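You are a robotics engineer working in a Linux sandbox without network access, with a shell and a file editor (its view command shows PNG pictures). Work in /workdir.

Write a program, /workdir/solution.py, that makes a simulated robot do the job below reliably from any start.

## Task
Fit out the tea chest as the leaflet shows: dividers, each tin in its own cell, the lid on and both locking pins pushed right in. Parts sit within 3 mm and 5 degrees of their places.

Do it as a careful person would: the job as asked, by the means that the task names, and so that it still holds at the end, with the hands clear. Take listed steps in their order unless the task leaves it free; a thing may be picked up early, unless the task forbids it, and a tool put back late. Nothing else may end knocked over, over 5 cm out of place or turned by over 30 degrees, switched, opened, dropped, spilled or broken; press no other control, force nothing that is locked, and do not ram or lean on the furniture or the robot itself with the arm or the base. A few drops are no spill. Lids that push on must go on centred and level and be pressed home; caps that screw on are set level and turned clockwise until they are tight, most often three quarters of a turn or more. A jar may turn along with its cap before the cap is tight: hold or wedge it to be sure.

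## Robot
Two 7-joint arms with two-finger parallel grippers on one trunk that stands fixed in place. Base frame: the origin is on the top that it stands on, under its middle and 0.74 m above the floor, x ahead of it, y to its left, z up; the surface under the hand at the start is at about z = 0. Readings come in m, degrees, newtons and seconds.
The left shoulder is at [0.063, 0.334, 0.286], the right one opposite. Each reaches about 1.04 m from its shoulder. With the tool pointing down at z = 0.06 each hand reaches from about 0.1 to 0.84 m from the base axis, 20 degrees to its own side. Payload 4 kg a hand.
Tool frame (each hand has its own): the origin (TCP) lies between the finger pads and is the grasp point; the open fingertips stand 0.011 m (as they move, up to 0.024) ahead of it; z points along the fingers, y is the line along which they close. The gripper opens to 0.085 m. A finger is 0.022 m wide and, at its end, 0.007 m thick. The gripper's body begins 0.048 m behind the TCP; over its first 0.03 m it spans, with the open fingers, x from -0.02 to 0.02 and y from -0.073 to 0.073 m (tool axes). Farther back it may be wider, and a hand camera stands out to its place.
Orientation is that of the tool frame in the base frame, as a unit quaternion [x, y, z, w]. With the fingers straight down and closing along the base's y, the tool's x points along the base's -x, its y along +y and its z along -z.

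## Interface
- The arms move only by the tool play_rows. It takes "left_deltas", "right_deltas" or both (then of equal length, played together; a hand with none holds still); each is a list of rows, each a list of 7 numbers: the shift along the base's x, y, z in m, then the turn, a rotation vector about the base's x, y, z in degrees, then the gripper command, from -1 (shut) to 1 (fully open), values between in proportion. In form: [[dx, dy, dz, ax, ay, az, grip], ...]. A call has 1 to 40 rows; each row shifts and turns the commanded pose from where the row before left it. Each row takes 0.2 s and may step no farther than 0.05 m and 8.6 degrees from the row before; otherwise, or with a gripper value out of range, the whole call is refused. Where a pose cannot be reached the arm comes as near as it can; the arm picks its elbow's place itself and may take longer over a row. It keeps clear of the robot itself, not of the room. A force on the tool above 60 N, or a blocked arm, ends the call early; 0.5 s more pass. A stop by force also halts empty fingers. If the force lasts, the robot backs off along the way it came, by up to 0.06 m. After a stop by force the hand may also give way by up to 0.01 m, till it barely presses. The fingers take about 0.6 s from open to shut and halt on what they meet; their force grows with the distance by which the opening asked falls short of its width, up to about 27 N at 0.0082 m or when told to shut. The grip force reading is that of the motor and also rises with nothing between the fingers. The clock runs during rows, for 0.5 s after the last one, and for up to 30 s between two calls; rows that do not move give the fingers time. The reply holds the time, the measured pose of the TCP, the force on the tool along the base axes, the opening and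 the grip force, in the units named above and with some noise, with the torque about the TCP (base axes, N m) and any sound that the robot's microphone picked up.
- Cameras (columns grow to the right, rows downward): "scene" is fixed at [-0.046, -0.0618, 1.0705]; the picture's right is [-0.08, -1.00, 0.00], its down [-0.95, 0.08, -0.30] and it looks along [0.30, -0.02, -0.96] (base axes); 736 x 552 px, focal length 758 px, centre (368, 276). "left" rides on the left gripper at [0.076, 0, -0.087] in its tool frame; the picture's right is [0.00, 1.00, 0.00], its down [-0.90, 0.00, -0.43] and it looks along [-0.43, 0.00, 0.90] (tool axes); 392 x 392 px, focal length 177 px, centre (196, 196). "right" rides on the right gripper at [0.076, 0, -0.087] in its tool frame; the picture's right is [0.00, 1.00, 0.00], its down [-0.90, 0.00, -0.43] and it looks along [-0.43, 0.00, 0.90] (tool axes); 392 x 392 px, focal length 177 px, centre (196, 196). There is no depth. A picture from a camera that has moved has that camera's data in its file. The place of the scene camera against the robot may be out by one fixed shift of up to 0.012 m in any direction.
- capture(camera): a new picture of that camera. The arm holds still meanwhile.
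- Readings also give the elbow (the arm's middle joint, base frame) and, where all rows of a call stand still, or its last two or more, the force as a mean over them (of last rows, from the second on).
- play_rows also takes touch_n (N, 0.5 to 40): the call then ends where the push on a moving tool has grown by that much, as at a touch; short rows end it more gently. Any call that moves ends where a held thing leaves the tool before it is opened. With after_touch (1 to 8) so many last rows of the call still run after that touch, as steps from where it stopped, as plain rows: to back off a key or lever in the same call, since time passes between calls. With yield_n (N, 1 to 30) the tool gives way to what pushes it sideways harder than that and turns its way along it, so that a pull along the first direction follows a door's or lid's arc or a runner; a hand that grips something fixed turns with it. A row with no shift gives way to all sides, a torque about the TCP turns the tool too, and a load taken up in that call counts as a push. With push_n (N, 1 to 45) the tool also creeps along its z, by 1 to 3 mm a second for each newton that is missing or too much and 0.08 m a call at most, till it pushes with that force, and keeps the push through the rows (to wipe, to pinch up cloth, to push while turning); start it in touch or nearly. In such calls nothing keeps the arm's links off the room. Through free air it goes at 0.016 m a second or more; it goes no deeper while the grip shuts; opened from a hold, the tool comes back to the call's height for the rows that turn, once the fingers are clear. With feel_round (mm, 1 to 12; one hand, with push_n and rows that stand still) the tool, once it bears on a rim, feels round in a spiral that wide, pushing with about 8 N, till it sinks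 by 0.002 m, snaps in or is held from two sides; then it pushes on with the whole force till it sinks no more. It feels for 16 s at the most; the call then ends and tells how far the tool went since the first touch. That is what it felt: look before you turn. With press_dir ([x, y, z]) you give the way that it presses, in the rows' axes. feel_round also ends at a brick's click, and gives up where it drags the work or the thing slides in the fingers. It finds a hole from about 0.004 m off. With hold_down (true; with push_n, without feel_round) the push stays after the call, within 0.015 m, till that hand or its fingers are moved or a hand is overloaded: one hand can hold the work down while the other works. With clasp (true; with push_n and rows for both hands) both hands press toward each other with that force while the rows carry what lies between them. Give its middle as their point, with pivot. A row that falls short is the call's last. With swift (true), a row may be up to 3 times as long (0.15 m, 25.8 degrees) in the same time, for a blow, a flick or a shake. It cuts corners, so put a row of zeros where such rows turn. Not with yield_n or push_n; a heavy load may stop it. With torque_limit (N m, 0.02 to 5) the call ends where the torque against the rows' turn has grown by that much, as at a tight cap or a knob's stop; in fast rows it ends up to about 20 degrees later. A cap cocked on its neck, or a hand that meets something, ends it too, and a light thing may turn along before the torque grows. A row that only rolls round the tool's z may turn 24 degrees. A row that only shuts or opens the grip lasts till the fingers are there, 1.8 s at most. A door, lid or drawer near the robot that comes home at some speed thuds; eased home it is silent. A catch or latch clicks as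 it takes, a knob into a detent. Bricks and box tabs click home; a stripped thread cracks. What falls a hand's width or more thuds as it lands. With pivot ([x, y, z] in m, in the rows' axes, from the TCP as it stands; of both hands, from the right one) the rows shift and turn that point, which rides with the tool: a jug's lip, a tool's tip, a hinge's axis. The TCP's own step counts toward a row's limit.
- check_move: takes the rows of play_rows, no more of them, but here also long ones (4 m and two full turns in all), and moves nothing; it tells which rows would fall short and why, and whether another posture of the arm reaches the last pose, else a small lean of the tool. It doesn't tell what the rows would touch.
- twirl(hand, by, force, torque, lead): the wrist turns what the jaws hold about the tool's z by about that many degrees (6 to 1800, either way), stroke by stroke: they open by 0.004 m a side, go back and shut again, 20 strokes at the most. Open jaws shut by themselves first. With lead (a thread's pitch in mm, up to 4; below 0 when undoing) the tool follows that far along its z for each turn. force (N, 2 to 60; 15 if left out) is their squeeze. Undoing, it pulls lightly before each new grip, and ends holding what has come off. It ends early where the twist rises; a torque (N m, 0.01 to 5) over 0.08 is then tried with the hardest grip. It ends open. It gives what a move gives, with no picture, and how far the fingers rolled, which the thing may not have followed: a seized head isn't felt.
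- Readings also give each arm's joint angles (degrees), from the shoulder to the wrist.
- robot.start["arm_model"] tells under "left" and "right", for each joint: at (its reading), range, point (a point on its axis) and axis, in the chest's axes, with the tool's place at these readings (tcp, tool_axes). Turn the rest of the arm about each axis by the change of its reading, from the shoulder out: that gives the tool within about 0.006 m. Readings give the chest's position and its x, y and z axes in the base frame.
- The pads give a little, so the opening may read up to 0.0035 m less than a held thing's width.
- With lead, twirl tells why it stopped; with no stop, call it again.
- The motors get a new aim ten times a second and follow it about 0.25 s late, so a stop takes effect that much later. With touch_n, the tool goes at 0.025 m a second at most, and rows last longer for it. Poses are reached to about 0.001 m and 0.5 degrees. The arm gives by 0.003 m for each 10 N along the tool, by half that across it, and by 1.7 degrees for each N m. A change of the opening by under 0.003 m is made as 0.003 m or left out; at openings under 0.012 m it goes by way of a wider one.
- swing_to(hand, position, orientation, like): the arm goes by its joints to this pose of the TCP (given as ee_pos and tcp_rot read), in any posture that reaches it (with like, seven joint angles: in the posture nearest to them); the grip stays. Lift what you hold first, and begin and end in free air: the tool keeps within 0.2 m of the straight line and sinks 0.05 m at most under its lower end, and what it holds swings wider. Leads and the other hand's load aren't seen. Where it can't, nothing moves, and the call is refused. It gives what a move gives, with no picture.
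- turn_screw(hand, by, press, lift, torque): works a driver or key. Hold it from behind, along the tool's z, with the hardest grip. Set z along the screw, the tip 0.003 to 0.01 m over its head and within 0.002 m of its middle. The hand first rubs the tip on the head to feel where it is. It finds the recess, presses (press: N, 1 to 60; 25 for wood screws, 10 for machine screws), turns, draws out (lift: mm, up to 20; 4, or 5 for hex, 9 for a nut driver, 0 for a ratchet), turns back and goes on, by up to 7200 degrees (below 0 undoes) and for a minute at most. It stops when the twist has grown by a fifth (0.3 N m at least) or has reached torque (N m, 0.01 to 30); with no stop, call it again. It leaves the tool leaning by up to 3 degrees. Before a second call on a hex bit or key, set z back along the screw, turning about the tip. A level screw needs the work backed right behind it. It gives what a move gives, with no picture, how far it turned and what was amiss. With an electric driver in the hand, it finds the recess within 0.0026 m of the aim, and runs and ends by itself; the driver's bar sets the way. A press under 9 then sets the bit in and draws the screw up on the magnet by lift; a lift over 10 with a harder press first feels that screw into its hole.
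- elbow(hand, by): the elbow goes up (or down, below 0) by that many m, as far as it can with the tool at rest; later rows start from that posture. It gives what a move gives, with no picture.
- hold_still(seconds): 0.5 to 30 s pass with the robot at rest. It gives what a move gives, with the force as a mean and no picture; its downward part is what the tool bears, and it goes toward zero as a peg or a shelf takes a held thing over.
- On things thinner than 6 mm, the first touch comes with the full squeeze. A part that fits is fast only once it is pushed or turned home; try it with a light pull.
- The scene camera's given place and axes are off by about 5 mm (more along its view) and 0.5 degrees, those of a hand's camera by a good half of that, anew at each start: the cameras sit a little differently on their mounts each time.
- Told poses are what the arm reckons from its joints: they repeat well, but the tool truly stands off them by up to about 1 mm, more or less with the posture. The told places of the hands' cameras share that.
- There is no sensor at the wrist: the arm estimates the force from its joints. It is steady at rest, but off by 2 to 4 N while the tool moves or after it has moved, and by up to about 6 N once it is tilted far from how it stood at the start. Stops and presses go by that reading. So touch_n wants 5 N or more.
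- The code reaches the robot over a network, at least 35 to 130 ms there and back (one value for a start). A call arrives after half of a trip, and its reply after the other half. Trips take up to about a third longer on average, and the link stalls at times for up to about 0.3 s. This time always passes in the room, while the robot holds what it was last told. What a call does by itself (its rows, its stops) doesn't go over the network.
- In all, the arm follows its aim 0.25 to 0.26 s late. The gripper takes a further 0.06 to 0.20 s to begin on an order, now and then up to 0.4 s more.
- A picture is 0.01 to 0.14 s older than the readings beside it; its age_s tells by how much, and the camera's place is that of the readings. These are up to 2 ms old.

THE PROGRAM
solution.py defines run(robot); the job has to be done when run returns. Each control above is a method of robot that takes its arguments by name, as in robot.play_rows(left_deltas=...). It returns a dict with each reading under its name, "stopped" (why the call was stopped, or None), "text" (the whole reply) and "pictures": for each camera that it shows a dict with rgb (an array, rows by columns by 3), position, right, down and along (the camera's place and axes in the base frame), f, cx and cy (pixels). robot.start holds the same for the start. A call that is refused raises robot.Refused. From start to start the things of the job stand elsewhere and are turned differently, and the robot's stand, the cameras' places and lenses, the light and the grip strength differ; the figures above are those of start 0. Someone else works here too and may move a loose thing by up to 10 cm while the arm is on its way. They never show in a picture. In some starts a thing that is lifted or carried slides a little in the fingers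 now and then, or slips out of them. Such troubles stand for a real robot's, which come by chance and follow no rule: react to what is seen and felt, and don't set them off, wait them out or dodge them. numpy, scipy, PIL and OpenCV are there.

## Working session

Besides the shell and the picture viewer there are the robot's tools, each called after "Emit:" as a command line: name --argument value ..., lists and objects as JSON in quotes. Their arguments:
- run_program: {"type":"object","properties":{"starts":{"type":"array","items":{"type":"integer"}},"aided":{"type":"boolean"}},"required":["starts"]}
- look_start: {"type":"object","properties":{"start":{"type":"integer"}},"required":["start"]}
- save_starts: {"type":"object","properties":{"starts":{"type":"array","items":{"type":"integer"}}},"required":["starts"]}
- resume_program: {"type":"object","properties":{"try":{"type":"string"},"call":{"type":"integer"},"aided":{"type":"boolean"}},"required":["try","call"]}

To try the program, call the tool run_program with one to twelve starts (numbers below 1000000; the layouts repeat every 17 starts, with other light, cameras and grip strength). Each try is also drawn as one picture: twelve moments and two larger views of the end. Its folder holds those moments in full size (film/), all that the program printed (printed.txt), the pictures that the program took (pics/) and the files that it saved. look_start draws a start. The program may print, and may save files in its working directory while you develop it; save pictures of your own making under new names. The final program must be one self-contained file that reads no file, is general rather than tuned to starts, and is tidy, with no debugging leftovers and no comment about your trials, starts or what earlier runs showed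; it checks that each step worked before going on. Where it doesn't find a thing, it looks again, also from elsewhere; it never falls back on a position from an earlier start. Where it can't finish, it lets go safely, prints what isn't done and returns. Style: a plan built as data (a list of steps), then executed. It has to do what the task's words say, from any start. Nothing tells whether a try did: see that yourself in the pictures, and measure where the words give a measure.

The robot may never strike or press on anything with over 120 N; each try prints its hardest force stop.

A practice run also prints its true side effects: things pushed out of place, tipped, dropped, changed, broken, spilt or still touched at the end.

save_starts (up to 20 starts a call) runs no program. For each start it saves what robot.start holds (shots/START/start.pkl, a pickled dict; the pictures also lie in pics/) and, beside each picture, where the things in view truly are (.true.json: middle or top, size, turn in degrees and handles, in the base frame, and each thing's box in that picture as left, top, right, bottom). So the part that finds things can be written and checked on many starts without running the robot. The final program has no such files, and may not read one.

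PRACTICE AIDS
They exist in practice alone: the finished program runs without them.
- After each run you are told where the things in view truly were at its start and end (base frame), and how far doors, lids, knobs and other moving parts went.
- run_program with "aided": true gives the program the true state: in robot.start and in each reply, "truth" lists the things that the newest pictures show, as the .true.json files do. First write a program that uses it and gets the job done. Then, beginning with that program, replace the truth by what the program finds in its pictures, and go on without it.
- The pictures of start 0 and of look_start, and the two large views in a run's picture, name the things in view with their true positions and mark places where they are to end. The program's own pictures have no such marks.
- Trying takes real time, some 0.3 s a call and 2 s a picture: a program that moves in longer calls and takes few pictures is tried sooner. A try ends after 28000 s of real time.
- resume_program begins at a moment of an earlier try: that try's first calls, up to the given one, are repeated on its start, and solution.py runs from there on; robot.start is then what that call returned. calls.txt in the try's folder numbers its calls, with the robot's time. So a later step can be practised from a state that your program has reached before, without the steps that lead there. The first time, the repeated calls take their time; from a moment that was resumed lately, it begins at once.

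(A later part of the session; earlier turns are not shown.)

```bash
cd /workdir && cat src/h_bench.py
```

```text
# ---------------------------------------------------------------- looking at the bench

# What the hands keep out of, in mm from the chest: two walls, the leaflet and the corner with the cruet stand.
FURNITURE = [block((400, -900, -100), (600, 900, 1500)), block((-900, -800, -100), (900, -595, 1500)),
             Box(pose((0.285, 0.03, 0.133), turn(EY, 36)), np.array([0.012, 0.23, 0.175])),
             block((215, -570, 0), (400, -250, 32)), block((240, -480, 0), (335, -335, 90))]
# Where nothing is sought or put down: round the cruet stand and off the table's edges.
OUT_OF_BOUNDS = [block((192, -570, 0), (400, -250, 30)),
                 block((-1500, -900, -100), (-385, 1500, 0)), block((-1500, 590, -100), (900, 1500, 0))]
WORK_AREA = np.array([(-0.37, -0.57), (0.33, 0.58)])
CLUTTER = block((-2, -2, -1), (2, 2, CLUTTER_TOP), 1)
TABLE = block((-2, -2, -1), (2, 2, 0), 1)
MAT_TOP = MAT_HEIGHT * MM
PLATE = patch(14, [(-78.5, z) for z in (16, 19, 22)], -EY)[:, :3] @ turn(EZ, 90)

BEARINGS = np.array([EZ] + [turn(EZ, azimuth) @ turn(EY, slant) @ EZ for slant in (18, 35, 50, 65)
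                            for azimuth in range(0, 360, 30)])
SPOTS = np.array([(0, -0.25), (0.4, -0.2), (-0.4, -0.2), (0, -0.55), (0, 0.05)])
SPOT_COSTS = np.array([0, 0.3, 0.3, 0.3, 0.3])
CAMERA_TURNS = np.array([[[aimed(-bearing) @ turn(EZ, roll) @ aimed([*spot, 1]).T for roll in range(0, 360, 30)]
                          for spot in SPOTS] for bearing in BEARINGS])


def degrees_from(direction):
    return np.degrees(np.arccos(np.clip(BEARINGS @ unit(direction), -1, 1)))


def unlike(views, point):
    """A cost for each bearing that is close to one of these views."""
    return sum((np.maximum(0, 48 - degrees_from(view.bearing(point))) / 8 for view in views), np.zeros(len(BEARINGS)))


def edge_on(part, views):
    """A cost for each bearing that shows a flat part by its edge, or by the same face as one of these views."""
    normal = part.T[:3, :3] @ part.kind.face
    facing = BEARINGS @ normal
    shown = [facing * (view.bearing(part.middle) @ normal) > 0 for view in views]
    return 8 * np.maximum(0, 0.4 - np.abs(facing)) + 2 * np.sum(shown, 0)


def doubt(points, decoys):
    """Halves the credit of each point for every time that a closer look found nothing there."""
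    return 0.5 ** sum(np.linalg.norm((points - decoy)[..., :2], axis=-1) < 0.03 for decoy in decoys)


def grid(lo, hi, step):
    x, y = np.meshgrid(*(np.arange(a, b, step) for a, b in zip(lo, hi)))
    return np.c_[x.ravel(), y.ravel(), np.zeros(x.size)]


class Bench:
    """The arms, their cameras and what they have seen."""

    def __init__(self, robot):
        self.robot = robot
        readings = {key: value for key, value in robot.start.items() if key.startswith(HANDS)}
        self.arms = [Arm(robot, name, readings) for name in HANDS]
        self.cameras = {arm: Camera(inv(arm.T) @ told_pose(robot.start["pictures"][arm.name])) for arm in self.arms}
        self.chest = Part(Step("chest", THE_CHEST, "walnut", np.eye(4)))
        self.parts = [Part(step) for step in PLAN]
        self.lid = next(part for part in self.parts if part.kind is THE_LID)
        self.furniture = [block((450, -900, 0), (900, 900, 280))]
        self.backdrop, self.fixtures, self.mats = [], [], []
        self.area = np.array([(0.0, -0.6), (0.6, 0.6)])
        self.lifted = set()  # the colours of parts that may have fallen on top of something
        self.surveys = 0

    def other(self, arm):
        return self.arms[1 - self.arms.index(arm)]

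    def by_distance(self, point):
        return sorted(self.arms, key=lambda arm: abs(arm.chain.shoulder[1] - point[1]))

    def things(self, *left_out):
        return [box for part in [self.chest, *self.parts] if part not in left_out for box in part.boxes]

    def walls(self, arm, parked=False):
        """All that an arm's links must miss; the other arm counts as it stands, or as parked."""
        other = self.other(arm)
        return self.furniture + MAST + other.body(other.parked if parked else other.q, other.gap)

    # ---- getting about

    def travel(self, arm, q):
        held = [part for part in self.parts if part.carrier is arm]
        return arm.travel(q, self.walls(arm), self.things(*held) + [CLUTTER])

    def park(self, arm):
        """Takes an arm out of the way; where there is no route, it first goes back the way it came."""
        if np.abs(arm.q - arm.parked).max() < 8:
            return
        arm.rise()
        for earlier in arm.trail[::-1]:
            if self.travel(arm, arm.parked):
                return
            self.travel(arm, earlier)
        raise Setback(f"the {arm.name} arm finds no way out")

    def capture(self, arm):
        picture = self.robot.capture(camera=arm.name)["pictures"][arm.name]
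        other = self.other(arm)
        blockers = self.backdrop + MAST + other.body(other.q, other.gap) + arm.links(arm.q)
        return View(picture, self.cameras[arm], arm.T, arm.gap, blockers)

    def look(self, arm, point, reach, costs, subject=None, spot_costs=SPOT_COSTS):
        """Pictures a point from about so far, along the cheapest clear bearing. None if the arm cannot."""
        if arm.opening < FULL_GAP:
            arm.rise()
            arm.set_gap(FULL_GAP)
        walls, things = self.walls(arm), self.things(subject)
        eyes = point + np.multiply.outer(reach * np.array([1, 1.3]), BEARINGS)
        marks = point + np.vstack([np.zeros(3), CORNERS[1::2] * 12 * MM])
        marks = np.broadcast_to(marks[:, None, None], (len(marks), *eyes.shape))
        costs = costs + 5 * hidden(marks, eyes, walls + arm.column + things).mean(0) + np.array([[0], [0.8]])
        poses = pose(eyes[:, :, None, None], CAMERA_TURNS) @ inv(self.cameras[arm].mount)
        costs = (costs[..., None, None] + spot_costs[:, None]).repeat(poses.shape[3], -1).ravel()
        poses = poses.reshape(-1, 4, 4)
        costs = costs + tilt(poses) / 45 + apart(arm.T, poses)[1] / 250
        costs[lowest(poses, arm.balls()[::4]) < CRUISE] = np.inf
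        order = np.argsort(costs)[:np.isfinite(costs).sum()]
        for batch in np.array_split(order, 1 + len(order) // 250)[:8]:
            q, awkward = arm.postures(poses[batch, None], walls)
            total = costs[batch] + awkward + arm.effort(q)
            clear = (i for i in np.argsort(total)[:np.isfinite(total).sum()]
                     if room_for(poses[batch[i]], arm.balls(), walls + things + arm.column) > 0.018)
            for i in islice(clear, 4):
                if self.travel(arm, arm.chain.settle(q[i], poses[batch[i]])[0]):
                    return self.capture(arm)
        return None

    def screened(self, part, reach):
        """A cost for each bearing from which other things hide some of a part."""
        box, eyes = part.boxes[0], part.middle + reach * BEARINGS
        corners = np.broadcast_to(apply(box.T, 0.9 * CORNERS * box.half)[:, None], (len(CORNERS), *eyes.shape))
        return 4 * hidden(corners, eyes, self.things(part)).mean(0)

    def look_with_either(self, arms, point, reach, costs, subject=None):
        for arm in arms:
            self.park(self.other(arm))
            view = self.look(arm, point, reach, costs, subject)
            if view:
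                return view
        return None

    # ---- telling things in pictures

    def sights(self, part, views):
        return [Sight(view, part.colour, self.things(part)) for view in views]

    def seeds(self, part, sights, area, count, decoys):
        """The likeliest places of a part's middle, each with the height of what it would lie on."""
        girth = part.shape.girth
        ground = table = grid(*area, np.clip(0.6 * girth, 4 * MM, 15 * MM))
        for below, top in ((self.chest, CHEST_RIM - 4), (self.lid, LID_HEIGHT)):
            if part.colour in self.lifted and below is not part and below.boxes:
                over = distance(Box(below.T, np.array([0.1, 0.115, 1])), table) < 0
                ground = np.vstack([ground, table[over] + (below.T[2, 3] + top * MM) * EZ])
        points = np.vstack([ground + height * EZ for height in part.kind.heights])
        free = least_distance(self.things(part) + self.backdrop + MAST, points) > min(0.7 * girth, 0.012)
        points = np.c_[points, np.tile(ground[:, 2], len(part.kind.heights))][free]
        if part.colour == "white":
            scores = votes(sights, [dark_print(sight) for sight in sights], points[:, :3], 0.6 * girth)
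        else:
            scores = votes(sights, [sight.likeness for sight in sights], points[:, :3], girth)
        return peaks(points, scores * doubt(points[:, :3], decoys), max(1.7 * girth, 0.02), count)

    def merit(self, part, found, sights):
        """How well a fit is borne out by its edges, its colour and its print."""
        merit = found.support * np.sqrt(filled(part.shape, found.T, sights))
        if part.kind is TEA_TIN:
            merit *= min(1.0, (0.25 if part.colour == "white" else 0.6) + 2 * abs(lettering(found.T, sights)))
        return merit

    def refine(self, part, poses, sights):
        """The best fit that grows from some poses, or None if it is another part or clashes with one."""
        shape, kind = part.shape, part.kind
        stages = SEARCH[2:] if kind is LOCKING_PIN else SEARCH
        first = fit(shape, poses, sights, stages, kind.freedom)[0]
        poses = first.T @ kind.lookalikes
        found = max(first, fit(shape, poses, sights, SEARCH[2:], kind.freedom)[0], key=weight)
        if kind.rival and weight(fit(kind.rival, poses, sights, SEARCH[2:], kind.freedom)[0]) > weight(found):
            return None
        if kind.racked_height:
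            racked = fit(shape, scattered(levelled(found.T, kind.racked_height), 6 * MM), sights, SEARCH[2:], FLAT)[0]
            found = racked if weight(racked) > 0.7 * weight(found) else found
        T = found.T
        if kind.way_up and kind.way_up(T, sights) < 0:
            T = T @ pose(R=turn(EX, 180))
        if least_distance(self.things(part) + MAST, apply(T, shape.core)).min() < -1 * MM:
            return None
        return found._replace(T=settled(shape, T, kind.slack))

    def recognise(self, part, views, area, count, least, decoys=()):
        """Seeks a part in an area of the table. Its pose, or None if nothing has the least merit."""
        sights = self.sights(part, views)
        starts = [guesses(part.shape, seed, seed[3]) for seed in self.seeds(part, sights, area, count, decoys)]
        if part.boxes:
            starts.insert(0, np.vstack([part.T[None], guesses(part.shape, part.middle, 0.0)]))
        best = None
        for poses in starts:
            found = self.refine(part, poses, sights)
            if not found:
                continue
            enough = min(1.0, found.seen / (24000 * part.shape.girth))
            merit = self.merit(part, found, sights) * enough * doubt(found.T[:3, 3], decoys)
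            if merit > least:
                best, least = found.T, merit
            if best is not None and least > SURE:
                break
        return best

    def around(self, part):
        return np.clip(part.middle[:2] + [[-0.15], [0.15]], *self.area)

    def track(self, part, views, stages=POLISH):
        """Fits a part where it is believed to be. Returns the fit and its merit."""
        sights = self.sights(part, views)
        found = fit(part.shape, part.T, sights, stages, part.kind.freedom)[0]
        return found, self.merit(part, found, sights)

    # ---- the chest

    def find_chest(self):
        """Finds the chest from high up, and with it the furniture."""
        for arm in self.arms:
            x, _, z = arm.T[:3, 3]
            arm.shift(max(0, 0.36 - z) * EZ, step=0.04)
            arm.shift(min(0, 0.4 - x) * EX, step=0.04)
        views = [self.capture(arm) for arm in self.arms]
        for y in (0, 0.15, -0.15, 0.35, -0.35):
            point = np.array([0.27, y, 0.03])
            view = self.look_with_either(self.by_distance(point), point, 0.42, degrees_from(EZ) / 10)
            views = views[-3:] + [view] if view else views
            T = self.recognise(self.chest, views, self.area, 4, 0.2)
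            if T is not None:
                break
        else:
            raise Setback("the chest is nowhere to be seen")
        self.chest.believe(levelled(nearest(T @ CHEST.symmetries, np.eye(4)), 0))
        origin = pose(self.chest.T[:3, 3])
        self.furniture, self.area = moved(origin, FURNITURE), WORK_AREA + origin[:2, 3]
        feet = [Box(pose(arm.chain.shoulder * (1, 1, 0)), np.array([0.06, 0.06, 0.004])) for arm in self.arms]
        self.backdrop = self.furniture + moved(origin, OUT_OF_BOUNDS) + feet

    def circle_chest(self, arm, start):
        """Views from all round the chest, which show it in different parts of the picture."""
        views = []
        for i, azimuth in enumerate(range(start, start + 360, 45)):
            bearing = turn(EZ, arm.side * azimuth) @ turn(EY, (18, 40)[i % 2]) @ EZ
            spot_costs = 2.0 * (np.arange(len(SPOTS)) != (1, 0, 2, 3)[i % 4])
            views.append(self.look(arm, self.chest.middle, 0.21, degrees_from(bearing) / 12, self.chest, spot_costs))
        return [view for view in views if view]

    def calibrate(self, arm):
        """Learns how a camera sits on its hand from views all round the chest, and finds the chest's front."""
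        for start in (0, 30, 60):
            self.cameras[arm].correction = np.eye(4)
            views = self.circle_chest(arm, start)
            if len(views) > 3:
                self.follow_chest(views[-2:])
                T, support = calibrate(self.cameras[arm], CHEST, self.chest.T, self.sights(self.chest, views))
                if support > 0.3:
                    break
        else:
            raise Setback("the views of the chest do not agree")
        ways = levelled(T, 0) @ CHEST.symmetries
        brass = [colour_share("brass", apply(T, PLATE), -T[:3, 0], views) for T in ways]
        self.chest.believe(ways[int(brass[1] > brass[0] + 0.4)])

    def follow_chest(self, views):
        """Brings the chest's place up to date, if these views show enough of it."""
        chest, lid = self.chest, self.lid
        shape, own = (SHUT_CHEST, [chest, lid]) if lid.carrier is chest else (CHEST, [chest])
        sights = [Sight(view, chest.colour, self.things(*own)) for view in views]
        found = fit(shape, chest.T, sights, SEARCH[3:], FLAT)[0]
        if found.seen < 150:
            return
        shifted = fit(shape, scattered(chest.T, 4 * MM), sights, SEARCH[3:], FLAT)[0]
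        if weight(shifted) > 1.25 * max(weight(found), 20):
            found = shifted
        if found.support < 0.2:
            turns = [turn(EZ, heading(chest.T) + yaw) for yaw in range(-45, 46, 15)]
            others = self.things(chest, *[part for part in self.parts if part.carrier is chest])
            found = fit(shape, pose(grid(*self.around(chest), 0.025)[:, None], turns),
                        [Sight(view, chest.colour, others) for view in views], SEARCH, FLAT)[0]
        if found.support > 0.2:
            chest.believe(levelled(found.T, 0))

    # ---- the loose parts

    def survey(self, wanted=None):
        """Looks over the whole table, each time from other places, and seeks every loose part anew."""
        (x0, y0), (x1, y1) = self.area
        first = not self.surveys
        bearing = turn(EZ, 130 * self.surveys) @ turn(EY, 25 * bool(self.surveys)) @ EZ
        self.surveys += 1
        views = []
        for arm in self.arms:
            self.park(self.other(arm))
            if first:
                self.calibrate(arm)
            for along, out in ((0.65, 0.2), (0.65, 0.62), (0.45, 0.75), (0.25, 0.62), (0.25, 0.2)):
                point = np.array([x0 + along * (x1 - x0), (y0 + y1 + arm.side * out * (y1 - y0)) / 2, 0.03])
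                views.append(self.look(arm, point, 0.31, degrees_from(bearing) / 15))
        views = [view for view in views if view]
        self.follow_chest(views)
        loose = {part: part.T for part in self.parts if part.carrier is None}
        for part in loose:
            part.believe(None)
        for part in sorted(loose, key=lambda part: (part.colour in ("white", "ivory"), -part.shape.girth)):
            count, least = (24, 0.06) if part is wanted else (14, 0.11)
            part.believe(loose[part])
            part.believe(self.recognise(part, views, self.area, count, least, part.decoys))
        self.mats = self.find_mats(views) or self.mats

    def take_stock(self):
        """Finds the chest and the parts, and notes the racks and cradles in which these stand."""
        self.find_chest()
        while self.surveys < 3 and not all(part.boxes for part in self.parts):
            self.survey()
        self.fixtures = [box for part in self.parts if part.boxes for box in moved(part.T, part.kind.holder)]

    def find_mats(self, views):
        """The mats on either side of the chest, as boxes."""
        sights = [Sight(view, "mat", self.things()) for view in views]
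        points = grid(*self.area, 0.015) + MAT_TOP * EZ
        green = points[shown_share(points, sights) > 0.5]
        turns, mats = [turn(EZ, yaw) for yaw in range(0, 180, 15)], []
        for side in (1, -1):
            own = green[side * (green[:, 1] - self.chest.T[1, 3]) > 0, :2]
            if len(own) > 40:
                middle = np.percentile(own, (3, 97), axis=0).mean(0)
                found = fit(MAT, pose(grid(middle - 0.05, middle + 0.06, 0.025)[:, None], turns), sights, SEARCH, FLAT)[0]
                mats += moved(found.T, MAT.solids) if found.support > 0.2 else []
        return mats

    def open_spots(self, part):
        """Points on the table or on a mat, well away from a mat's edge, and the room that other things leave there."""
        spots = grid(*self.area, 0.015)
        outside = least_distance([Box(mat.T, mat.half + EZ) for mat in self.mats], spots)
        spots = (spots + np.outer(outside < 0, MAT_TOP * EZ))[np.abs(outside) > 0.048]
        return spots, least_distance(self.things(part) + self.fixtures + self.backdrop + MAST, spots + 0.015 * EZ)

    def locate(self, part):
        """Looks at a part from near by, until views from different sides agree. Returns those views."""
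        views = []
        for _ in range(10):
            if not part.boxes:
                self.survey(part)
                views = []
                if not part.boxes:
                    raise Setback("it is nowhere to be seen")
            middle = part.middle
            reach = 0.15 + 0.7 * np.abs(part.shape.hull[:, :2]).max() + 0.02 * (part.kind is TEA_TIN)
            costs = unlike(views, middle) + edge_on(part, views[-1:]) + self.screened(part, reach)
            if part.kind is TEA_TIN and len(views) > 1:
                costs += np.minimum(*(degrees_from(s * part.T[:3, 2]) for s in (1, -1))) / 20
            view = self.look_with_either(self.by_distance(middle), middle, reach, costs, part)
            views = views[-2:] + [view] if view else views
            if view and len(views) < 2:
                continue
            T = self.recognise(part, views, self.around(part), 4, 0.15) if view else None
            if T is None:
                if len(views) > 2 or not view:
                    part.decoys.append(middle)
                    part.believe(None)
                continue
            part.believe(T)
            views = [view for view in views if self.bears_out(view, part)] if self.bears_out(views[-1], part) else []
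            sure = part.kind is not TEA_TIN or lettering(T, self.sights(part, views)) > 0.12 or len(views) > 2
            if len(views) > 1 and sure and np.linalg.norm(part.middle - middle) < 0.04:
                self.refresh(part, views)
                return views
        raise Setback("no two views of it agree")

    def bears_out(self, view, part, if_hidden=False):
        found, merit = self.track(part, [view], POLISH[2:])
        if found.seen < 5000 * part.shape.girth and merit < 0.09:
            return if_hidden
        shift = apply(found.T, part.shape.middle) - part.middle
        return merit > 0.09 and np.linalg.norm(np.cross(shift, view.bearing(part.middle))) < 4 * MM

    def refresh(self, subject, views):
        """Checks that the neighbours of a part still are where they were."""
        for part in self.parts:
            if part is subject or part.carrier or not part.boxes or np.linalg.norm(part.middle - subject.middle) > 0.2:
                continue
            found, merit = self.track(part, views)
            if merit < 0.13 and found.seen > 100:
                T = self.recognise(part, views, self.around(part), 3, 0.17)
                part.believe(part.T if T is None else T)
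```

```bash
cd /workdir && cat src/i_choose.py
```

```text
# ---------------------------------------------------------------- choosing arm, grip and goal

# A target at home is in the chest's frame. With an onward move, the target is where the other hand takes over.
# With an opening of zero the part is not lifted but dragged to the target.
Move = namedtuple("Move", "cost arm grip opening target home drop onward", defaults=(0.0, None))
Option = namedtuple("Option", "cost q size", defaults=(np.inf, None, 0.0))
APPROACH = 0.04
LET_GO = 10 * MM
SELF_CLEARANCE = 9 * MM
MEETING_POINTS = ((0.3, 0, 0.18), (0.36, 0, 0.22))


def cheapest(moves):
    return min((move for move in moves if np.isfinite(move.cost)), key=lambda move: move.cost, default=None)


def to_cruise(T, balls, least=0.0):
    return raised(T, max(least, CRUISE - lowest(T, balls)))


def load_balls(part, held):
    """A part that is held at a pose, as balls in the tool frame."""
    return np.c_[apply(held, part.shape.hull[:, :3]), part.shape.hull[:, 3]]


def with_load(part, held, gap):
    return np.vstack([hand_balls(gap), load_balls(part, held)])


def pick_track(part, T, grip, opening):
    """Tool poses for a part at T: over it, just short of it, at it, and with it lifted."""
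    grasp = T @ grip.T
    near = grasp @ pose(-APPROACH * EZ)
    return np.array([to_cruise(near, hand_balls(opening)), near, grasp,
                     to_cruise(grasp, with_load(part, inv(grip.T), grip.width), 0.06)])


def backing(T):
    """A tool pose and the one to which the hand backs away from it."""
    return T @ pose(np.outer([0, -0.06], EZ))


def way_out(part, target, home):
    return target[:3, :3] @ part.kind.way_out if home else EZ


def place_track(part, held, width, target, home):
    """Tool poses with a part in the hand: over its target, ready for the last stroke, and there."""
    goal = target @ inv(held)
    ready = pose(way_out(part, target, home) * part.kind.stroke) @ goal
    return np.array([to_cruise(ready, with_load(part, held, width)), ready, goal])


def rough_grips(part):
    """Grips from above that suit a part's outline as it lies, whatever its faces. They serve to move it aside.

    A grip that is not square to the part turns it as the fingers shut, which is harmless only with a pin.
    """
    surface = apply(part.T, part.shape.edges.points) / MM
    closings = [(unit(axis * (1, 1, 0)), 0) for axis in part.T[:3, :3].T if abs(axis[2]) < 0.72]
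    if part.kind is LOCKING_PIN:
        closings += [(turn(EZ, heading(part.T) + yaw) @ EX, 2) for yaw in (30, 60, -30, -60)]
    grips = []
    for (closing, cost), offset, lean in product(closings, np.linspace(-0.52, 0.52, 7), (0, 12, -12, 25, -25, 40, -40)):
        along, approach = np.cross(closing, EZ), leaning(closing, lean)
        centre = part.middle / MM + offset * np.ptp(surface @ along) * along
        x, y, z = np.array([np.cross(closing, approach), closing, approach]) @ (surface - centre).T
        y, z = y[np.abs(x) < 11], z[np.abs(x) < 11]
        if len(y) > 3 and 4 < np.ptp(y) < 70:
            tip, width = centre + closing * (y.min() + y.max()) / 2 + approach * min(z.max(), 8), np.ptp(y)
            for grip in pinches(tip, closing, approach, width, cost + width / 25 + 3 * abs(offset), True, width - 3):
                short = (surface[:, 2].min() + 1) * MM - lowest(grip.T, hand_balls(grip.width))
                grips.append(grip._replace(T=inv(part.T) @ raised(grip.T, max(0, short))))
    return grips


def drag_track(T, shift):
    """Poses of the shut fingers as they come down to T and then slide along."""
    return np.array([to_cruise(T, hand_balls(0), 0.05), T, pose(shift / 2) @ T, pose(shift) @ T])


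def meeting_poses(giver, first, second):
    """Poses of a part in the air between the arms at which each of two grips leans toward its own arm."""
    if abs(first.T[:3, 2] @ second.T[:3, 2]) > 0.95:
        return []
    sides = [(0, giver.side, 1), (0, -giver.side, 1)]
    R = Rotation.align_vectors(sides, [-first.T[:3, 2], -second.T[:3, 2]])[0].as_matrix()
    return [pose(point, turn(EZ, yaw) @ R) for point in MEETING_POINTS for yaw in (0, 30, -30)]


class Chooser:
    """Weighs the ways of taking one part as it lies now. Grips that have failed count against it."""

    def __init__(self, bench, part, failed=()):
        self.bench, self.part, self.failed = bench, part, failed
        self.walls = {arm: bench.walls(arm, parked=True) for arm in bench.arms}
        self.picks = {}

    @staticmethod
    def follow(arm, track, gap, walls):
        """How awkward a track is for an arm, and the posture to begin it in."""
        q, cost = arm.postures(track[None], walls)
        room = room_for(track, hand_balls(gap), walls + arm.column).min() if np.isfinite(cost[0]) else 0
        return Option(cost[0] + max(0, 0.02 - room) / 0.006, q[0]) if room > SELF_CLEARANCE else Option()

    def picking(self, arm, grip):
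        """The option of taking the part so; its size is the opening to come with."""
        key = arm, grip.T.tobytes()
        if key not in self.picks:
            option = self.weigh_pick(arm, grip)
            self.picks[key] = option._replace(cost=option.cost + self.penalty(arm, grip))
        return self.picks[key]

    def penalty(self, arm, grip):
        again = [apart(self.part.T @ grip.T, tried) for used, tried in self.failed if used is arm]
        return sum(1.8 if length < 0.008 and angle < 10 else 0.4 for length, angle in again)

    def weigh_pick(self, arm, grip):
        part, options = self.part, [Option()]
        for i, extra in enumerate(part.kind.openings):
            opening = min(grip.width + extra, FULL_GAP)
            room = self.finger_room(grip, opening)
            if room > 2 * MM:
                cost, q, _ = self.follow(arm, pick_track(part, part.T, grip, opening), opening, self.walls[arm])
                options.append(Option(cost + 0.3 * i + max(0, 7 * MM - room) / (3 * MM), q, opening))
                if room > 7 * MM:
                    break
        return min(options, key=lambda option: option.cost)

    def finger_room(self, grip, opening):
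        """The least clearance of the hand as it comes to the part, shuts on it and lifts it."""
        bench, part = self.bench, self.part
        grasp, shut = part.T @ grip.T, hand_balls(grip.width)
        others = bench.things(*[other for other in bench.parts if other.name == part.name])
        if grip.by_feel:
            grasp, ground = raised(grasp, 2.8 * MM), others + bench.fixtures + bench.mats + [TABLE]
            if min(room_for(grasp, balls, ground) for balls in (shut, hand_balls(opening))) < 2 * MM:
                return 0.0
        elif lowest(grasp, shut) < MAT_TOP + MM:
            return 0.0
        coming = room_for(grasp @ pose(np.outer([0, -0.012, -0.025, -0.04], EZ)), hand_balls(opening),
                          others + part.boxes + bench.fixtures)
        return min(coming.min(), room_for(raised(grasp, np.array([0.015, 0.035])), shut, others).min() + 3 * MM)

    def placing(self, arm, grip, target, home):
        """The option of setting the part down so; its size is how far above the goal the fingers have room to open."""
        part = self.part
        target = self.bench.chest.T @ target if home else target
        track = place_track(part, inv(grip.T), grip.width, target, home)
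        if not home and not grip.by_feel and lowest(track[2], hand_balls(grip.width)) < MAT_TOP + MM:
            return Option()
        cost, q, _ = self.follow(arm, track, grip.width + LET_GO, self.walls[arm])
        if np.isfinite(cost):
            things = self.bench.things(part)
            for drop in np.arange(0, 23 if home and part.kind is TEA_TIN else 1, 2) * MM:
                poses = pose(np.outer(drop + np.array([0, 0.012, 0.03]), way_out(part, target, home))) @ track[2]
                if all(room_for(poses, hand_balls(gap), things).min() > MM for gap in (grip.width + LET_GO, grip.width)):
                    return Option(cost + (drop > 0) + drop / (6 * MM), q, drop)
        return Option()

    def lean_costs(self, grips, targets, home):
        """What it costs that the fingers lean: for each grip as it is taken, and at each target."""
        tools = np.array([grip.T for grip in grips])
        taken = tilt(self.part.T @ tools)
        placed = tilt((self.bench.chest.T @ targets if home else targets)[None] @ tools[:, None])
        return (np.where(taken > 78, np.inf, [grip.cost for grip in grips] + (taken / 40) ** 2 + taken / 100),
                np.where(placed > (35 if home else 78), np.inf, (placed / (20 if home else 45)) ** 2 + placed / 100))

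    def best(self, grips, targets, costs, home):
        """The cheapest move to any of the targets, or None."""
        if not (len(grips) and len(targets)):
            return None
        taken, placed = self.lean_costs(grips, targets, home)
        bounds, best = taken[:, None] + placed + costs, None
        for i, j in zip(*np.unravel_index(np.argsort(bounds, None)[:np.isfinite(bounds).sum()], bounds.shape)):
            if best and bounds[i, j] + (0.8 if home else 2.0) > best.cost:
                break
            for arm in self.bench.arms:
                pick = self.picking(arm, grips[i])
                place = self.placing(arm, grips[i], targets[j], home) if np.isfinite(pick.cost) else Option()
                if np.isfinite(place.cost):
                    cost = bounds[i, j] + pick.cost + place.cost + 0.4 * arm.effort(place.q, pick.q)
                    if not best or cost < best.cost:
                        best = Move(cost, arm, grips[i], pick.size, targets[j], home, place.size)
        return best

    # ---- by way of the table

    def spare_spots(self):
        """Free flat spots that both arms reach well, the best first."""
        bench, part = self.bench, self.part
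        spots, room = bench.open_spots(part)
        room -= np.abs(part.shape.hull[:, :2]).max()
        reach = np.array([np.linalg.norm((spots - arm.chain.shoulder)[:, :2], axis=1) for arm in bench.arms])
        scores = 3 + 15 * np.minimum(room, 0.05) - 3 * np.abs(np.clip(reach, 0.34, 0.65) - reach).sum(0)
        return peaks(spots, np.where((room > 0.012) & (spots[:, 0] > 0.05), scores, 0), 0.08, 6)

    def aside(self, grips, rests, most=np.inf):
        """The cheapest move to a spare spot, counting how hard it would be to take the part from there."""
        places = [pose(spot, turn(EZ, yaw)) @ rest
                  for spot in self.spare_spots() for yaw in range(0, 360, 45) for rest in rests]
        return self.best(grips, np.array(places), np.minimum([self.regrip_cost(T) for T in places], most), False)

    def regrip_cost(self, T):
        """The cost of taking the part from a pose, by a grip from which it can then be set upright."""
        part = copy(self.part)
        part.believe(T)
        later = Chooser(self.bench, part)
        grips = sorted(part.kind.grips, key=lambda grip: grip.cost)
        tools = np.array([grip.T for grip in grips])
        worst = np.maximum(tilt(T @ tools), tilt(tools))
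        return min(later.picking(arm, grips[i]).cost for i in np.flatnonzero(worst < worst.min() + 1)[:2]
                   for arm in self.bench.arms)

    def upright_aside(self):
        return self.aside(self.part.kind.grips, self.part.shape.rests[:1])

    def lying_aside(self):
        shape = self.part.shape
        lying = [rest @ way for rest in shape.rests if abs(rest[2, 2]) < 0.01 for way in shape.symmetries]
        return self.aside(self.part.kind.grips, lying) if self.part.kind is TEA_TIN else None

    def roughly_aside(self):
        part = self.part
        as_it_lies = pose(R=part.T[:3, :3])
        return self.aside(rough_grips(part), [raised(as_it_lies, -lowest(as_it_lies, part.shape.hull))], 3)

    def slides(self):
        """Shifts along which the part meets nothing, with a cost for how hemmed in they leave it; the best first."""
        bench, part = self.bench, self.part
        obstacles = bench.things(part) + bench.fixtures + bench.mats + bench.backdrop + MAST
        surface = np.c_[apply(part.T, part.shape.edges.points) + 2 * MM * EZ, np.zeros(len(part.shape.edges.points))]
        least = min(0.0, room_for(np.eye(4), surface, obstacles)) - 2 * MM
        spots, room = bench.open_spots(part)
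        spots, ends = spots[room > 0.04], apply(part.T, np.outer([-0.05, 0.05], EX))
        slides = []
        for angle in range(0, 360, 10):
            shifts = np.outer(np.arange(1, 21) * 6 * MM, turn(EZ, heading(bench.chest.T) + angle) @ EX)
            free = np.minimum.accumulate(room_for(pose(shifts), surface, obstacles)) > least
            for shift in shifts[free][4::3]:
                to_open = np.linalg.norm((ends[:, None] + shift - spots)[..., :2], axis=-1).min(1)
                slides.append((60 * to_open.min() + 15 * to_open.max() + 15 * np.linalg.norm(shift), shift))
        return sorted(slides, key=lambda slide: slide[0])

    def dragging(self):
        """The cheapest way to slide a flat part into the open under the shut fingertips, or None."""
        bench, part = self.bench, self.part
        things, moves = bench.things(part) + bench.fixtures, []
        for cost, shift in self.slides()[:12]:
            cost += 6 * part.T[2, 2] ** 2
            for along, yaw, lean in product((0, -0.035, 0.035), range(0, 360, 45), (0, 15)):
                R = downward(heading(part.T) + yaw) @ turn(EY, -lean)
                T = pose(apply(part.T, along * EX) - fingertip(0) * R[:, 2], R)
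                track = drag_track(raised(T, (3 + lean / 5) * MM), shift)
                if room_for(track, hand_balls(0), things).min() > 3 * MM:
                    grip = Grip(inv(part.T) @ track[1], 0.0, cost + 30 * abs(along) + lean / 15, True, 0.0)
                    moves += [Move(grip.cost + self.follow(arm, track, 0, self.walls[arm]).cost + self.penalty(arm, grip),
                                   arm, grip, 0.0, pose(shift) @ part.T, False) for arm in bench.arms]
            if cheapest(moves):
                break
        return cheapest(moves)

    # ---- by way of the other hand

    def by_handover(self, targets):
        """The cheapest way for one hand to take the part and offer it to the other, which fits it. Or None."""
        kind, moves = self.part.kind, []
        taken = self.lean_costs(kind.passing_grips, targets, True)[0]
        placed = self.lean_costs(kind.grips, targets, True)[1]
        for giver in self.bench.arms:
            taker, firsts, seconds = self.bench.other(giver), [], []
            for i in np.flatnonzero(np.isfinite(taken)):
                pick = self.picking(giver, kind.passing_grips[i])
                firsts.append(Move(taken[i] + pick.cost, giver, kind.passing_grips[i], pick.size, None, False))
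            for i, j in np.argwhere(np.isfinite(placed)):
                grip = kind.grips[i]
                cost = grip.cost + placed[i, j] + self.placing(taker, grip, targets[j], True).cost
                seconds.append(Move(cost, taker, grip, grip.width + kind.openings[0], targets[j], True))
            for first, second in product(*(sorted(some, key=lambda move: move.cost)[:4] for some in (firsts, seconds))):
                if np.isfinite(first.cost + second.cost):
                    moves += [first._replace(cost=self.meeting_cost(first, second, T), target=T, onward=second)
                              for T in meeting_poses(giver, first.grip, second.grip)]
        return cheapest(moves)

    def meeting_cost(self, first, second, T):
        giving = self.follow(first.arm, backing(T @ first.grip.T), first.opening, self.walls[first.arm])
        if not np.isfinite(giving.cost):
            return np.inf
        walls = self.bench.furniture + MAST + first.arm.body(giving.q, first.opening)
        taking = self.follow(second.arm, pick_track(self.part, T, second.grip, second.opening)[:3], second.opening, walls)
        return first.cost + giving.cost + taking.cost + second.cost

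    def choose(self):
        """Straight into the chest if that is sound; else by a change of grip. None if no grip reaches it."""
        kind = self.part.kind
        targets = self.part.place @ kind.shape.symmetries
        ways = [(0, lambda: self.best(kind.grips, targets, 0, True)),
                (3, lambda: self.by_handover(targets) if kind.passing_grips else self.upright_aside()),
                (7, self.dragging if kind.passing_grips else self.lying_aside), (9, self.roughly_aside)]
        best, least = None, np.inf
        for detour, way in ways:
            move = way() if least > detour + 4.5 else None
            if move and move.cost + detour < least:
                best, least = move, move.cost + detour
        return best
```

```bash
cd /workdir && cat src/j_fit.py
```

```text
# ---------------------------------------------------------------- taking, fitting and checking

ATTEMPTS = 18
IN_HAND = np.array([5 * MM, 0.3 * MM, 5 * MM, 0.004, 0.1, 0.005])
ON_THE_KNOB = np.array([4 * MM, 1 * MM, 4 * MM, 0.02, 0.06, 0.06])
SLIDES = twist([(x, 0, z, 0, angle, 0) for x, z, angle in product((0, -0.006, 0.006), (0, 0.008), (0, -0.15, 0.15))])
TOUCH = 7
HOME = 2.6 * MM


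class Fitter:
    """Brings parts to their places, one at a time."""

    def __init__(self, bench):
        self.bench = bench
        self.troubles = (Setback, bench.robot.Refused)
        self.failed, self.presses = [], 0

    def reach(self, arm, track):
        """Swings to the first pose of a track, in a posture that can follow the rest."""
        q, cost = arm.postures(track[None], self.bench.walls(arm))
        if not (np.isfinite(cost[0]) and self.bench.travel(arm, arm.chain.settle(q[0], track[0])[0])):
            raise Setback(f"the {arm.name} arm finds no way there")

    # ---- taking and letting go

    def grasp(self, part, move, views):
        """Comes to a part, takes a last look and shuts the fingers on it."""
        bench, arm, grip = self.bench, move.arm, move.grip
        arm.set_gap(move.opening)
        track = pick_track(part, part.T, grip, move.opening)
        self.reach(arm, track)
        arm.go(track[1], touch_n=TOUCH + 3)
        view = bench.capture(arm)
        if not bench.bears_out(view, part, if_hidden=True):
            raise Setback("it is no longer where it was")
        part.believe(settled(part.shape, bench.track(part, views + [view])[0].T, part.kind.slack), part.carrier)
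        _, near, goal, _ = pick_track(part, part.T, grip, move.opening)
        arm.go(near)
        if grip.by_feel:
            self.feel_down(part, move, goal)
        else:
            arm.go(goal, touch_n=TOUCH + 2)
        # Fingers that miss reach farther the more they shut, so near the table they shut in two steps.
        for gap in (grip.width - 9 * MM, 0) if grip.by_feel and grip.width > 0.022 else (0,):
            arm.set_gap(gap)
            found = arm.gap
            if not max(-grip.give, gap + 2 * MM - grip.width) < found - grip.width < 0.45 * grip.give:
                arm.set_gap(max(move.opening, found + 4 * MM))
                raise Setback(f"the fingers shut to {found / MM:.1f} mm on it")
        # The fingers centre the part and square it up.
        off = untwist(inv(part.T @ grip.T) @ arm.T) * (1, 0, 1, 0, 1, 0)
        self.hold(part, arm, inv(grip.T @ twist(off)))

    def feel_down(self, part, move, goal):
        """Feels for what a part lies on, and holds the fingertips so that they just clear that as they shut."""
        arm, grip = move.arm, move.grip
        arm.go(raised(goal, 6 * MM), touch_n=TOUCH)
        touched = arm.shift(-14 * MM * EZ, step=2 * MM, touch_n=TOUCH - 1)
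        ground = lowest(arm.T, hand_balls(arm.gap))
        too_high = ground - lowest(goal, hand_balls(grip.width))
        by_touch = part.kind is LOCKING_PIN and move.home
        if too_high > 3.5 * MM or by_touch and not touched:
            raise Setback("the fingertips did not find what it lies on")
        if by_touch:
            tips = apply(arm.T, fingertip(arm.gap) * EZ)[2]
            cradled = MAT_TOP + 4.5 * MM < tips < MAT_TOP + 9 * MM
            part.believe(levelled(part.T, tips + PIN_OVER_CRADLE * MM if cradled else ground + PIN_RADIUS * MM))
        least = ground + 0.9 * MM - lowest(arm.T, hand_balls(grip.width))
        arm.shift(max(least, (part.T @ grip.T - arm.T)[2, 3] - 0.7 * MM) * EZ)

    def hold(self, part, arm, held):
        part.carrier, part.local = arm, held
        arm.load, arm.least_gap = load_balls(part, held), arm.gap - max(2.5 * MM, 0.2 * arm.gap)
        self.bench.lifted.add(part.colour)

    def drag(self, part, move):
        """Sets the shut fingertips on a part and slides it to the move's target."""
        arm, shift = move.arm, (move.target - part.T)[:3, 3]
        track = drag_track(part.T @ move.grip.T, shift)
        self.bench.park(self.bench.other(arm))
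        arm.set_gap(0)
        self.reach(arm, track)
        arm.go(raised(track[1], 0.025), touch_n=TOUCH)
        if arm.shift(-0.04 * EZ, step=3 * MM, touch_n=TOUCH - 1):
            arm.shift(shift, step=4 * MM, push_n=TOUCH, press_dir=[0, 0, -1])
            part.believe(move.target)
        arm.shift(0.012 * EZ, step=5 * MM)
        arm.rise()

    def pick(self, part, move, views):
        arm = move.arm
        self.bench.park(self.bench.other(arm))
        self.grasp(part, move, views)
        lifted = to_cruise(arm.T, arm.balls(), 0.06)
        if arm.shift(0.025 * EZ, step=5 * MM, touch_n=18):
            raise Setback("it does not come free")
        arm.move(lifted)

    def hand_over(self, part, move):
        """Holds a part out to the other hand, and lets go once that has it."""
        giver = move.arm
        self.reach(giver, backing(move.target @ inv(part.local)))
        self.grasp(part, move.onward, self.inspect(part, giver, park=False))
        giver.load = None
        giver.set_gap(move.opening)
        giver.move(backing(giver.T)[1])
        self.bench.park(giver)

    def let_go(self, part, arm, out):
        """Opens the fingers a little and takes the hand away."""
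        arm.load = None
        part.believe(part.T)
        arm.set_gap(arm.gap + LET_GO)
        arm.shift(0.012 * out, step=5 * MM)
        arm.rise()

    def put_down(self, part, arm, target):
        """Stands the held part on the table."""
        track = place_track(part, part.local, arm.gap, target, False)
        self.reach(arm, track)
        arm.go(track[1], touch_n=TOUCH + 3)
        arm.shift(-(part.kind.stroke + 8 * MM) * EZ, step=5 * MM, touch_n=TOUCH + 1)
        self.let_go(part, arm, EZ)

    # ---- fitting

    def inspect(self, part, arm, park=True):
        """Measures how the part sits in the fingers; the other hand's camera sees it from the side."""
        bench, other = self.bench, self.bench.other(arm)
        views = [bench.capture(arm)]
        costs = np.minimum(*(degrees_from(s * arm.T[:3, 1] + 0.6 * EZ) for s in (1, -1))) / 20
        side = bench.look(other, part.middle, 0.17 + 0.7 * part.shape.girth, costs, part)
        if park:
            bench.park(other)
        arm.shift(np.zeros(3))
        if not side:
            return views
        to_tool = np.kron(np.eye(2), part.local[:3, :3])
        prior = to_tool.T @ np.diag((ON_THE_KNOB if part.kind is THE_LID else IN_HAND) ** -2.0) @ to_tool
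        sights = bench.sights(part, views + [side])
        still = fit(part.shape, part.T, sights, POLISH, prior)[0]
        slid = fit(part.shape, arm.T @ SLIDES @ part.local, sights, ((8, 18), (6, 12)) + POLISH, prior)[0]
        found = slid if weight(slid) > 1.15 * weight(still) else still
        if found.support > 0.2:
            self.hold(part, arm, inv(arm.T) @ found.T)
        return views + [side]

    def insert(self, part, move):
        """Carries the held part to the chest and slides it home; if it catches, looks again and sways it in."""
        bench, arm, kind = self.bench, move.arm, part.kind

        def track():
            return place_track(part, part.local, arm.gap, bench.chest.T @ move.target, True)

        def get_ready():
            ready = track()[1]
            if np.linalg.norm((ready - arm.T)[:2, 3]) > 4 * MM:
                arm.go(raised(ready, max(0, arm.T[2, 3] - ready[2, 3])), touch_n=TOUCH + 3)
            arm.go(ready, touch_n=TOUCH + 3)

        self.reach(arm, track())
        views = [bench.capture(arm)]
        bench.follow_chest(views)
        get_ready()
        for strokes, sway in enumerate(kind.sways):
            views += [bench.capture(arm)] if strokes < kind.blind_strokes else self.inspect(part, arm)
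            bench.follow_chest(views)
            get_ready()
            views, start = [], arm.T
            out = way_out(part, bench.chest.T @ move.target, True)
            if self.stroke(part, move, out, sway):
                self.let_go(part, arm, out)
                part.believe(bench.chest.T @ move.target)
                return
            arm.shift(out * ((start - arm.T)[:3, 3] @ out), step=5 * MM)
        raise Setback("it does not go in")

    def stroke(self, part, move, out, sway):
        """Pushes the held part toward its place, gently at first and firmly once inside. True if it got there.

        The chest stands loose, so a part that catches from the side would shove it along unfelt.
        """
        bench, arm, kind = self.bench, move.arm, part.kind

        def left():
            return (part.T - bench.chest.T @ move.target)[:3, 3] @ out

        def reached(stop):
            if out[2] < 0.5:
                bench.follow_chest([bench.capture(arm)])
            return left() < max(stop + 2.5 * MM, kind.inside + move.drop)

        if sway:
            arm.shift(-out * (left() - kind.mouth[0]), step=2 * MM, touch_n=TOUCH)
            for stop in kind.mouth[1:]:
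                arm.shift(-out * (left() - stop), step=0.18 * MM, sway=sway, touch_n=TOUCH + 2)
                if not reached(stop):
                    return False
        stop = move.drop or -2.5 * MM
        if arm.shift(-out * (left() - stop), step=kind.stroke / 15, touch_n=TOUCH) and left() < kind.stroke / 2:
            arm.shift(-out * (max(left() - stop, 0) + 1.5 * MM), step=kind.stroke / 30, touch_n=kind.firm)
        return reached(stop)

    def press(self, part, shortfall):
        """Pushes a part that stands proud of its place the rest of the way, with shut fingers."""
        bench, kind = self.bench, part.kind
        target = bench.chest.T @ part.place
        out = way_out(part, target, True)
        options = []
        for arm, yaw in product(bench.arms, (0, 180)):
            goal = target @ pose(np.multiply(kind.push_point, MM) + fingertip(0) * EZ, downward(yaw))
            ready = pose(out * (shortfall + 8 * MM)) @ goal
            track = np.array([to_cruise(ready, hand_balls(0), 0.03), ready, goal])
            clear = room_for(ready, hand_balls(0), bench.things(part)) > 0
            options.append((arm.postures(track[None], bench.walls(arm, parked=True))[1][0] + 9 * (not clear), arm, track))
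        _, arm, track = min(options, key=lambda option: option[0])
        bench.park(bench.other(arm))
        arm.set_gap(0)
        self.reach(arm, track)
        arm.go(track[1], touch_n=TOUCH + 3)
        arm.shift(track[2][:3, 3] - track[1][:3, 3] - 3 * MM * out, step=1.2 * MM, touch_n=kind.firm + 4)
        arm.shift(0.012 * out, step=5 * MM)
        arm.rise()
        part.believe(target)
        return arm

    # ---- checking

    def shortfall(self, part, views):
        """How far the part stands out of its place, or None if the views do not show it there."""
        bench, kind = self.bench, part.kind
        target = nearest(bench.chest.T @ part.place @ part.shape.symmetries, part.T)
        offset = apply(inv(target), part.T[:3, 3])
        along = kind.way_out * (offset @ kind.way_out)
        if np.linalg.norm(offset - along) > 0.01 or apart(target, part.T)[1] > 25:
            return None
        sights = bench.sights(part, views)
        found = fit(part.shape, target @ pose(along), sights, POLISH, kind.seated_freedom)[0]
        corners = part.shape.hull[:, :3]
        errors = apply(inv(target) @ found.T, corners) - corners
        proud = errors @ kind.way_out
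        aside = np.linalg.norm(errors - np.outer(proud, kind.way_out), axis=1).mean()
        if bench.merit(part, found, sights) < 0.15 or aside > 4.5 * MM or proud.max() > 0.6 * kind.stroke:
            return None
        if proud.max() < HOME:
            part.believe(target, bench.chest)
        else:
            part.believe(found.T)
        return proud.max()

    def confirm(self, part, arm=None):
        """Sees from two sides whether the part is home; an arm that has just left it gives the first view."""
        bench, middle = self.bench, part.middle
        arms = [arm, bench.other(arm)] if arm else bench.by_distance(middle)
        views = [bench.capture(arm)] if arm else []
        sideways = np.minimum(*(degrees_from(s * part.T[:3, 1] + 1.2 * EZ) for s in (1, -1))) / 25
        while len(views) < 2:
            views.append(bench.look_with_either(arms, middle, 0.18, unlike(views, middle) + sideways, part))
            if not views[-1]:
                raise Setback("neither camera can get a view of it")
        if part is not bench.lid:
            bench.follow_chest(views)
        part.believe(part.T)
        self.shortfall(part, views)
        return part.carrier is bench.chest

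    # ---- attempts

    def carry(self, part, move, views):
        """Takes a part and brings it to the move's target. Returns the move that ended it."""
        tried, refuge = (move.arm, part.T @ move.grip.T), part.T
        try:
            self.pick(part, move, views)
            if move.onward:
                self.hand_over(part, move)
                move, refuge = move.onward, None
            if move.home:
                self.insert(part, move)
            else:
                self.put_down(part, move.arm, move.target)
            return move
        except self.troubles:
            self.failed.append(tried)
            self.recover(part, refuge)
            raise

    def recover(self, part, refuge):
        """Leaves the hands empty and clear; what one still holds goes back to the table."""
        bench, holder = self.bench, part.carrier
        for arm in bench.arms:
            if (arm is not holder or arm.load is None) and np.linalg.norm(arm.T[:3, 3] - part.middle) < 0.15:
                arm.load = None
                arm.set_gap(max(arm.opening, arm.gap + LET_GO * (arm.opening == 0)))
                arm.shift(-0.03 * arm.T[:3, 2], touch_n=TOUCH + 3)
                arm.rise()
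        if holder in bench.arms and holder.load is not None:
            if refuge is None or tilt(refuge @ inv(part.local)) > 80:
                spots = Chooser(bench, part).spare_spots() or [part.middle * (1, 1, 0)]
                refuge = pose(spots[0], turn(EZ, heading(part.T))) @ part.shape.rests[0]
            with suppress(*self.troubles):
                bench.park(bench.other(holder))
                holder.rise()
                self.put_down(part, holder, refuge)
            with suppress(Slipped):
                if holder.load is not None:
                    holder.shift(-lowest(holder.T, holder.balls()) * EZ, step=5 * MM, touch_n=TOUCH + 1)
                    self.let_go(part, holder, EZ)
        if part.carrier in bench.arms:
            part.believe(raised(part.T, -lowest(part.T, part.shape.hull)))

    def make_room(self, part):
        """Looks over the table again and sets aside a loose neighbour that hems the part in."""
        bench = self.bench
        bench.survey()
        if not part.boxes or Chooser(bench, part, self.failed).choose():
            return
        surface = apply(part.T, part.shape.hull[:, :3])
        gaps = {other: least_distance(other.boxes, surface).min() for other in bench.parts
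                if other is not part and other.carrier is None}
        for other in sorted((other for other in gaps if gaps[other] < 0.04), key=gaps.get):
            views = bench.locate(other)
            move = Chooser(bench, other).upright_aside()
            if move:
                self.carry(other, move, views)
                return
        raise Setback("no grip reaches it")

    def attempt(self, part):
        """One go at a part, from a fresh look at it. True if it is then home."""
        bench = self.bench
        if part.carrier is bench.chest and self.confirm(part):
            return True
        views = bench.locate(part)
        shortfall = self.shortfall(part, views)
        if part.carrier is bench.chest:
            return True
        if shortfall is not None and self.presses < 3:
            self.presses += 1
            return self.confirm(part, self.press(part, shortfall))
        move = Chooser(bench, part, self.failed).choose()
        if not move:
            self.make_room(part)
            return False
        if not move.opening:
            self.failed.append((move.arm, part.T @ move.grip.T))
            self.drag(part, move)
            return False
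        move = self.carry(part, move, views)
        return move.home and self.confirm(part, move.arm)

    def fit_in(self, part):
        """Brings a part to its place; if it was put there before, sees that it still is. True if it is home."""
        self.failed, self.presses = [], 0
        for _ in range(ATTEMPTS):
            try:
                if self.attempt(part):
                    return True
            except self.troubles as trouble:
                print(f"{part.name}: {trouble}")
        return False


def run(robot):
    bench = Bench(robot)
    fitter = Fitter(bench)
    to_do = bench.parts + [part for part in bench.parts if part.name in LOOK_AGAIN]
    try:
        bench.take_stock()
        while to_do and fitter.fit_in(to_do[0]):
            to_do.pop(0)
    except fitter.troubles as trouble:
        print(f"Stopped: {trouble}")
    for arm in bench.arms:
        with suppress(*fitter.troubles):
            bench.park(arm)
    names = dict.fromkeys(part.name for part in to_do)
    print("Not done: " + ", ".join(names) if names else "The tea chest is fitted out.")
```

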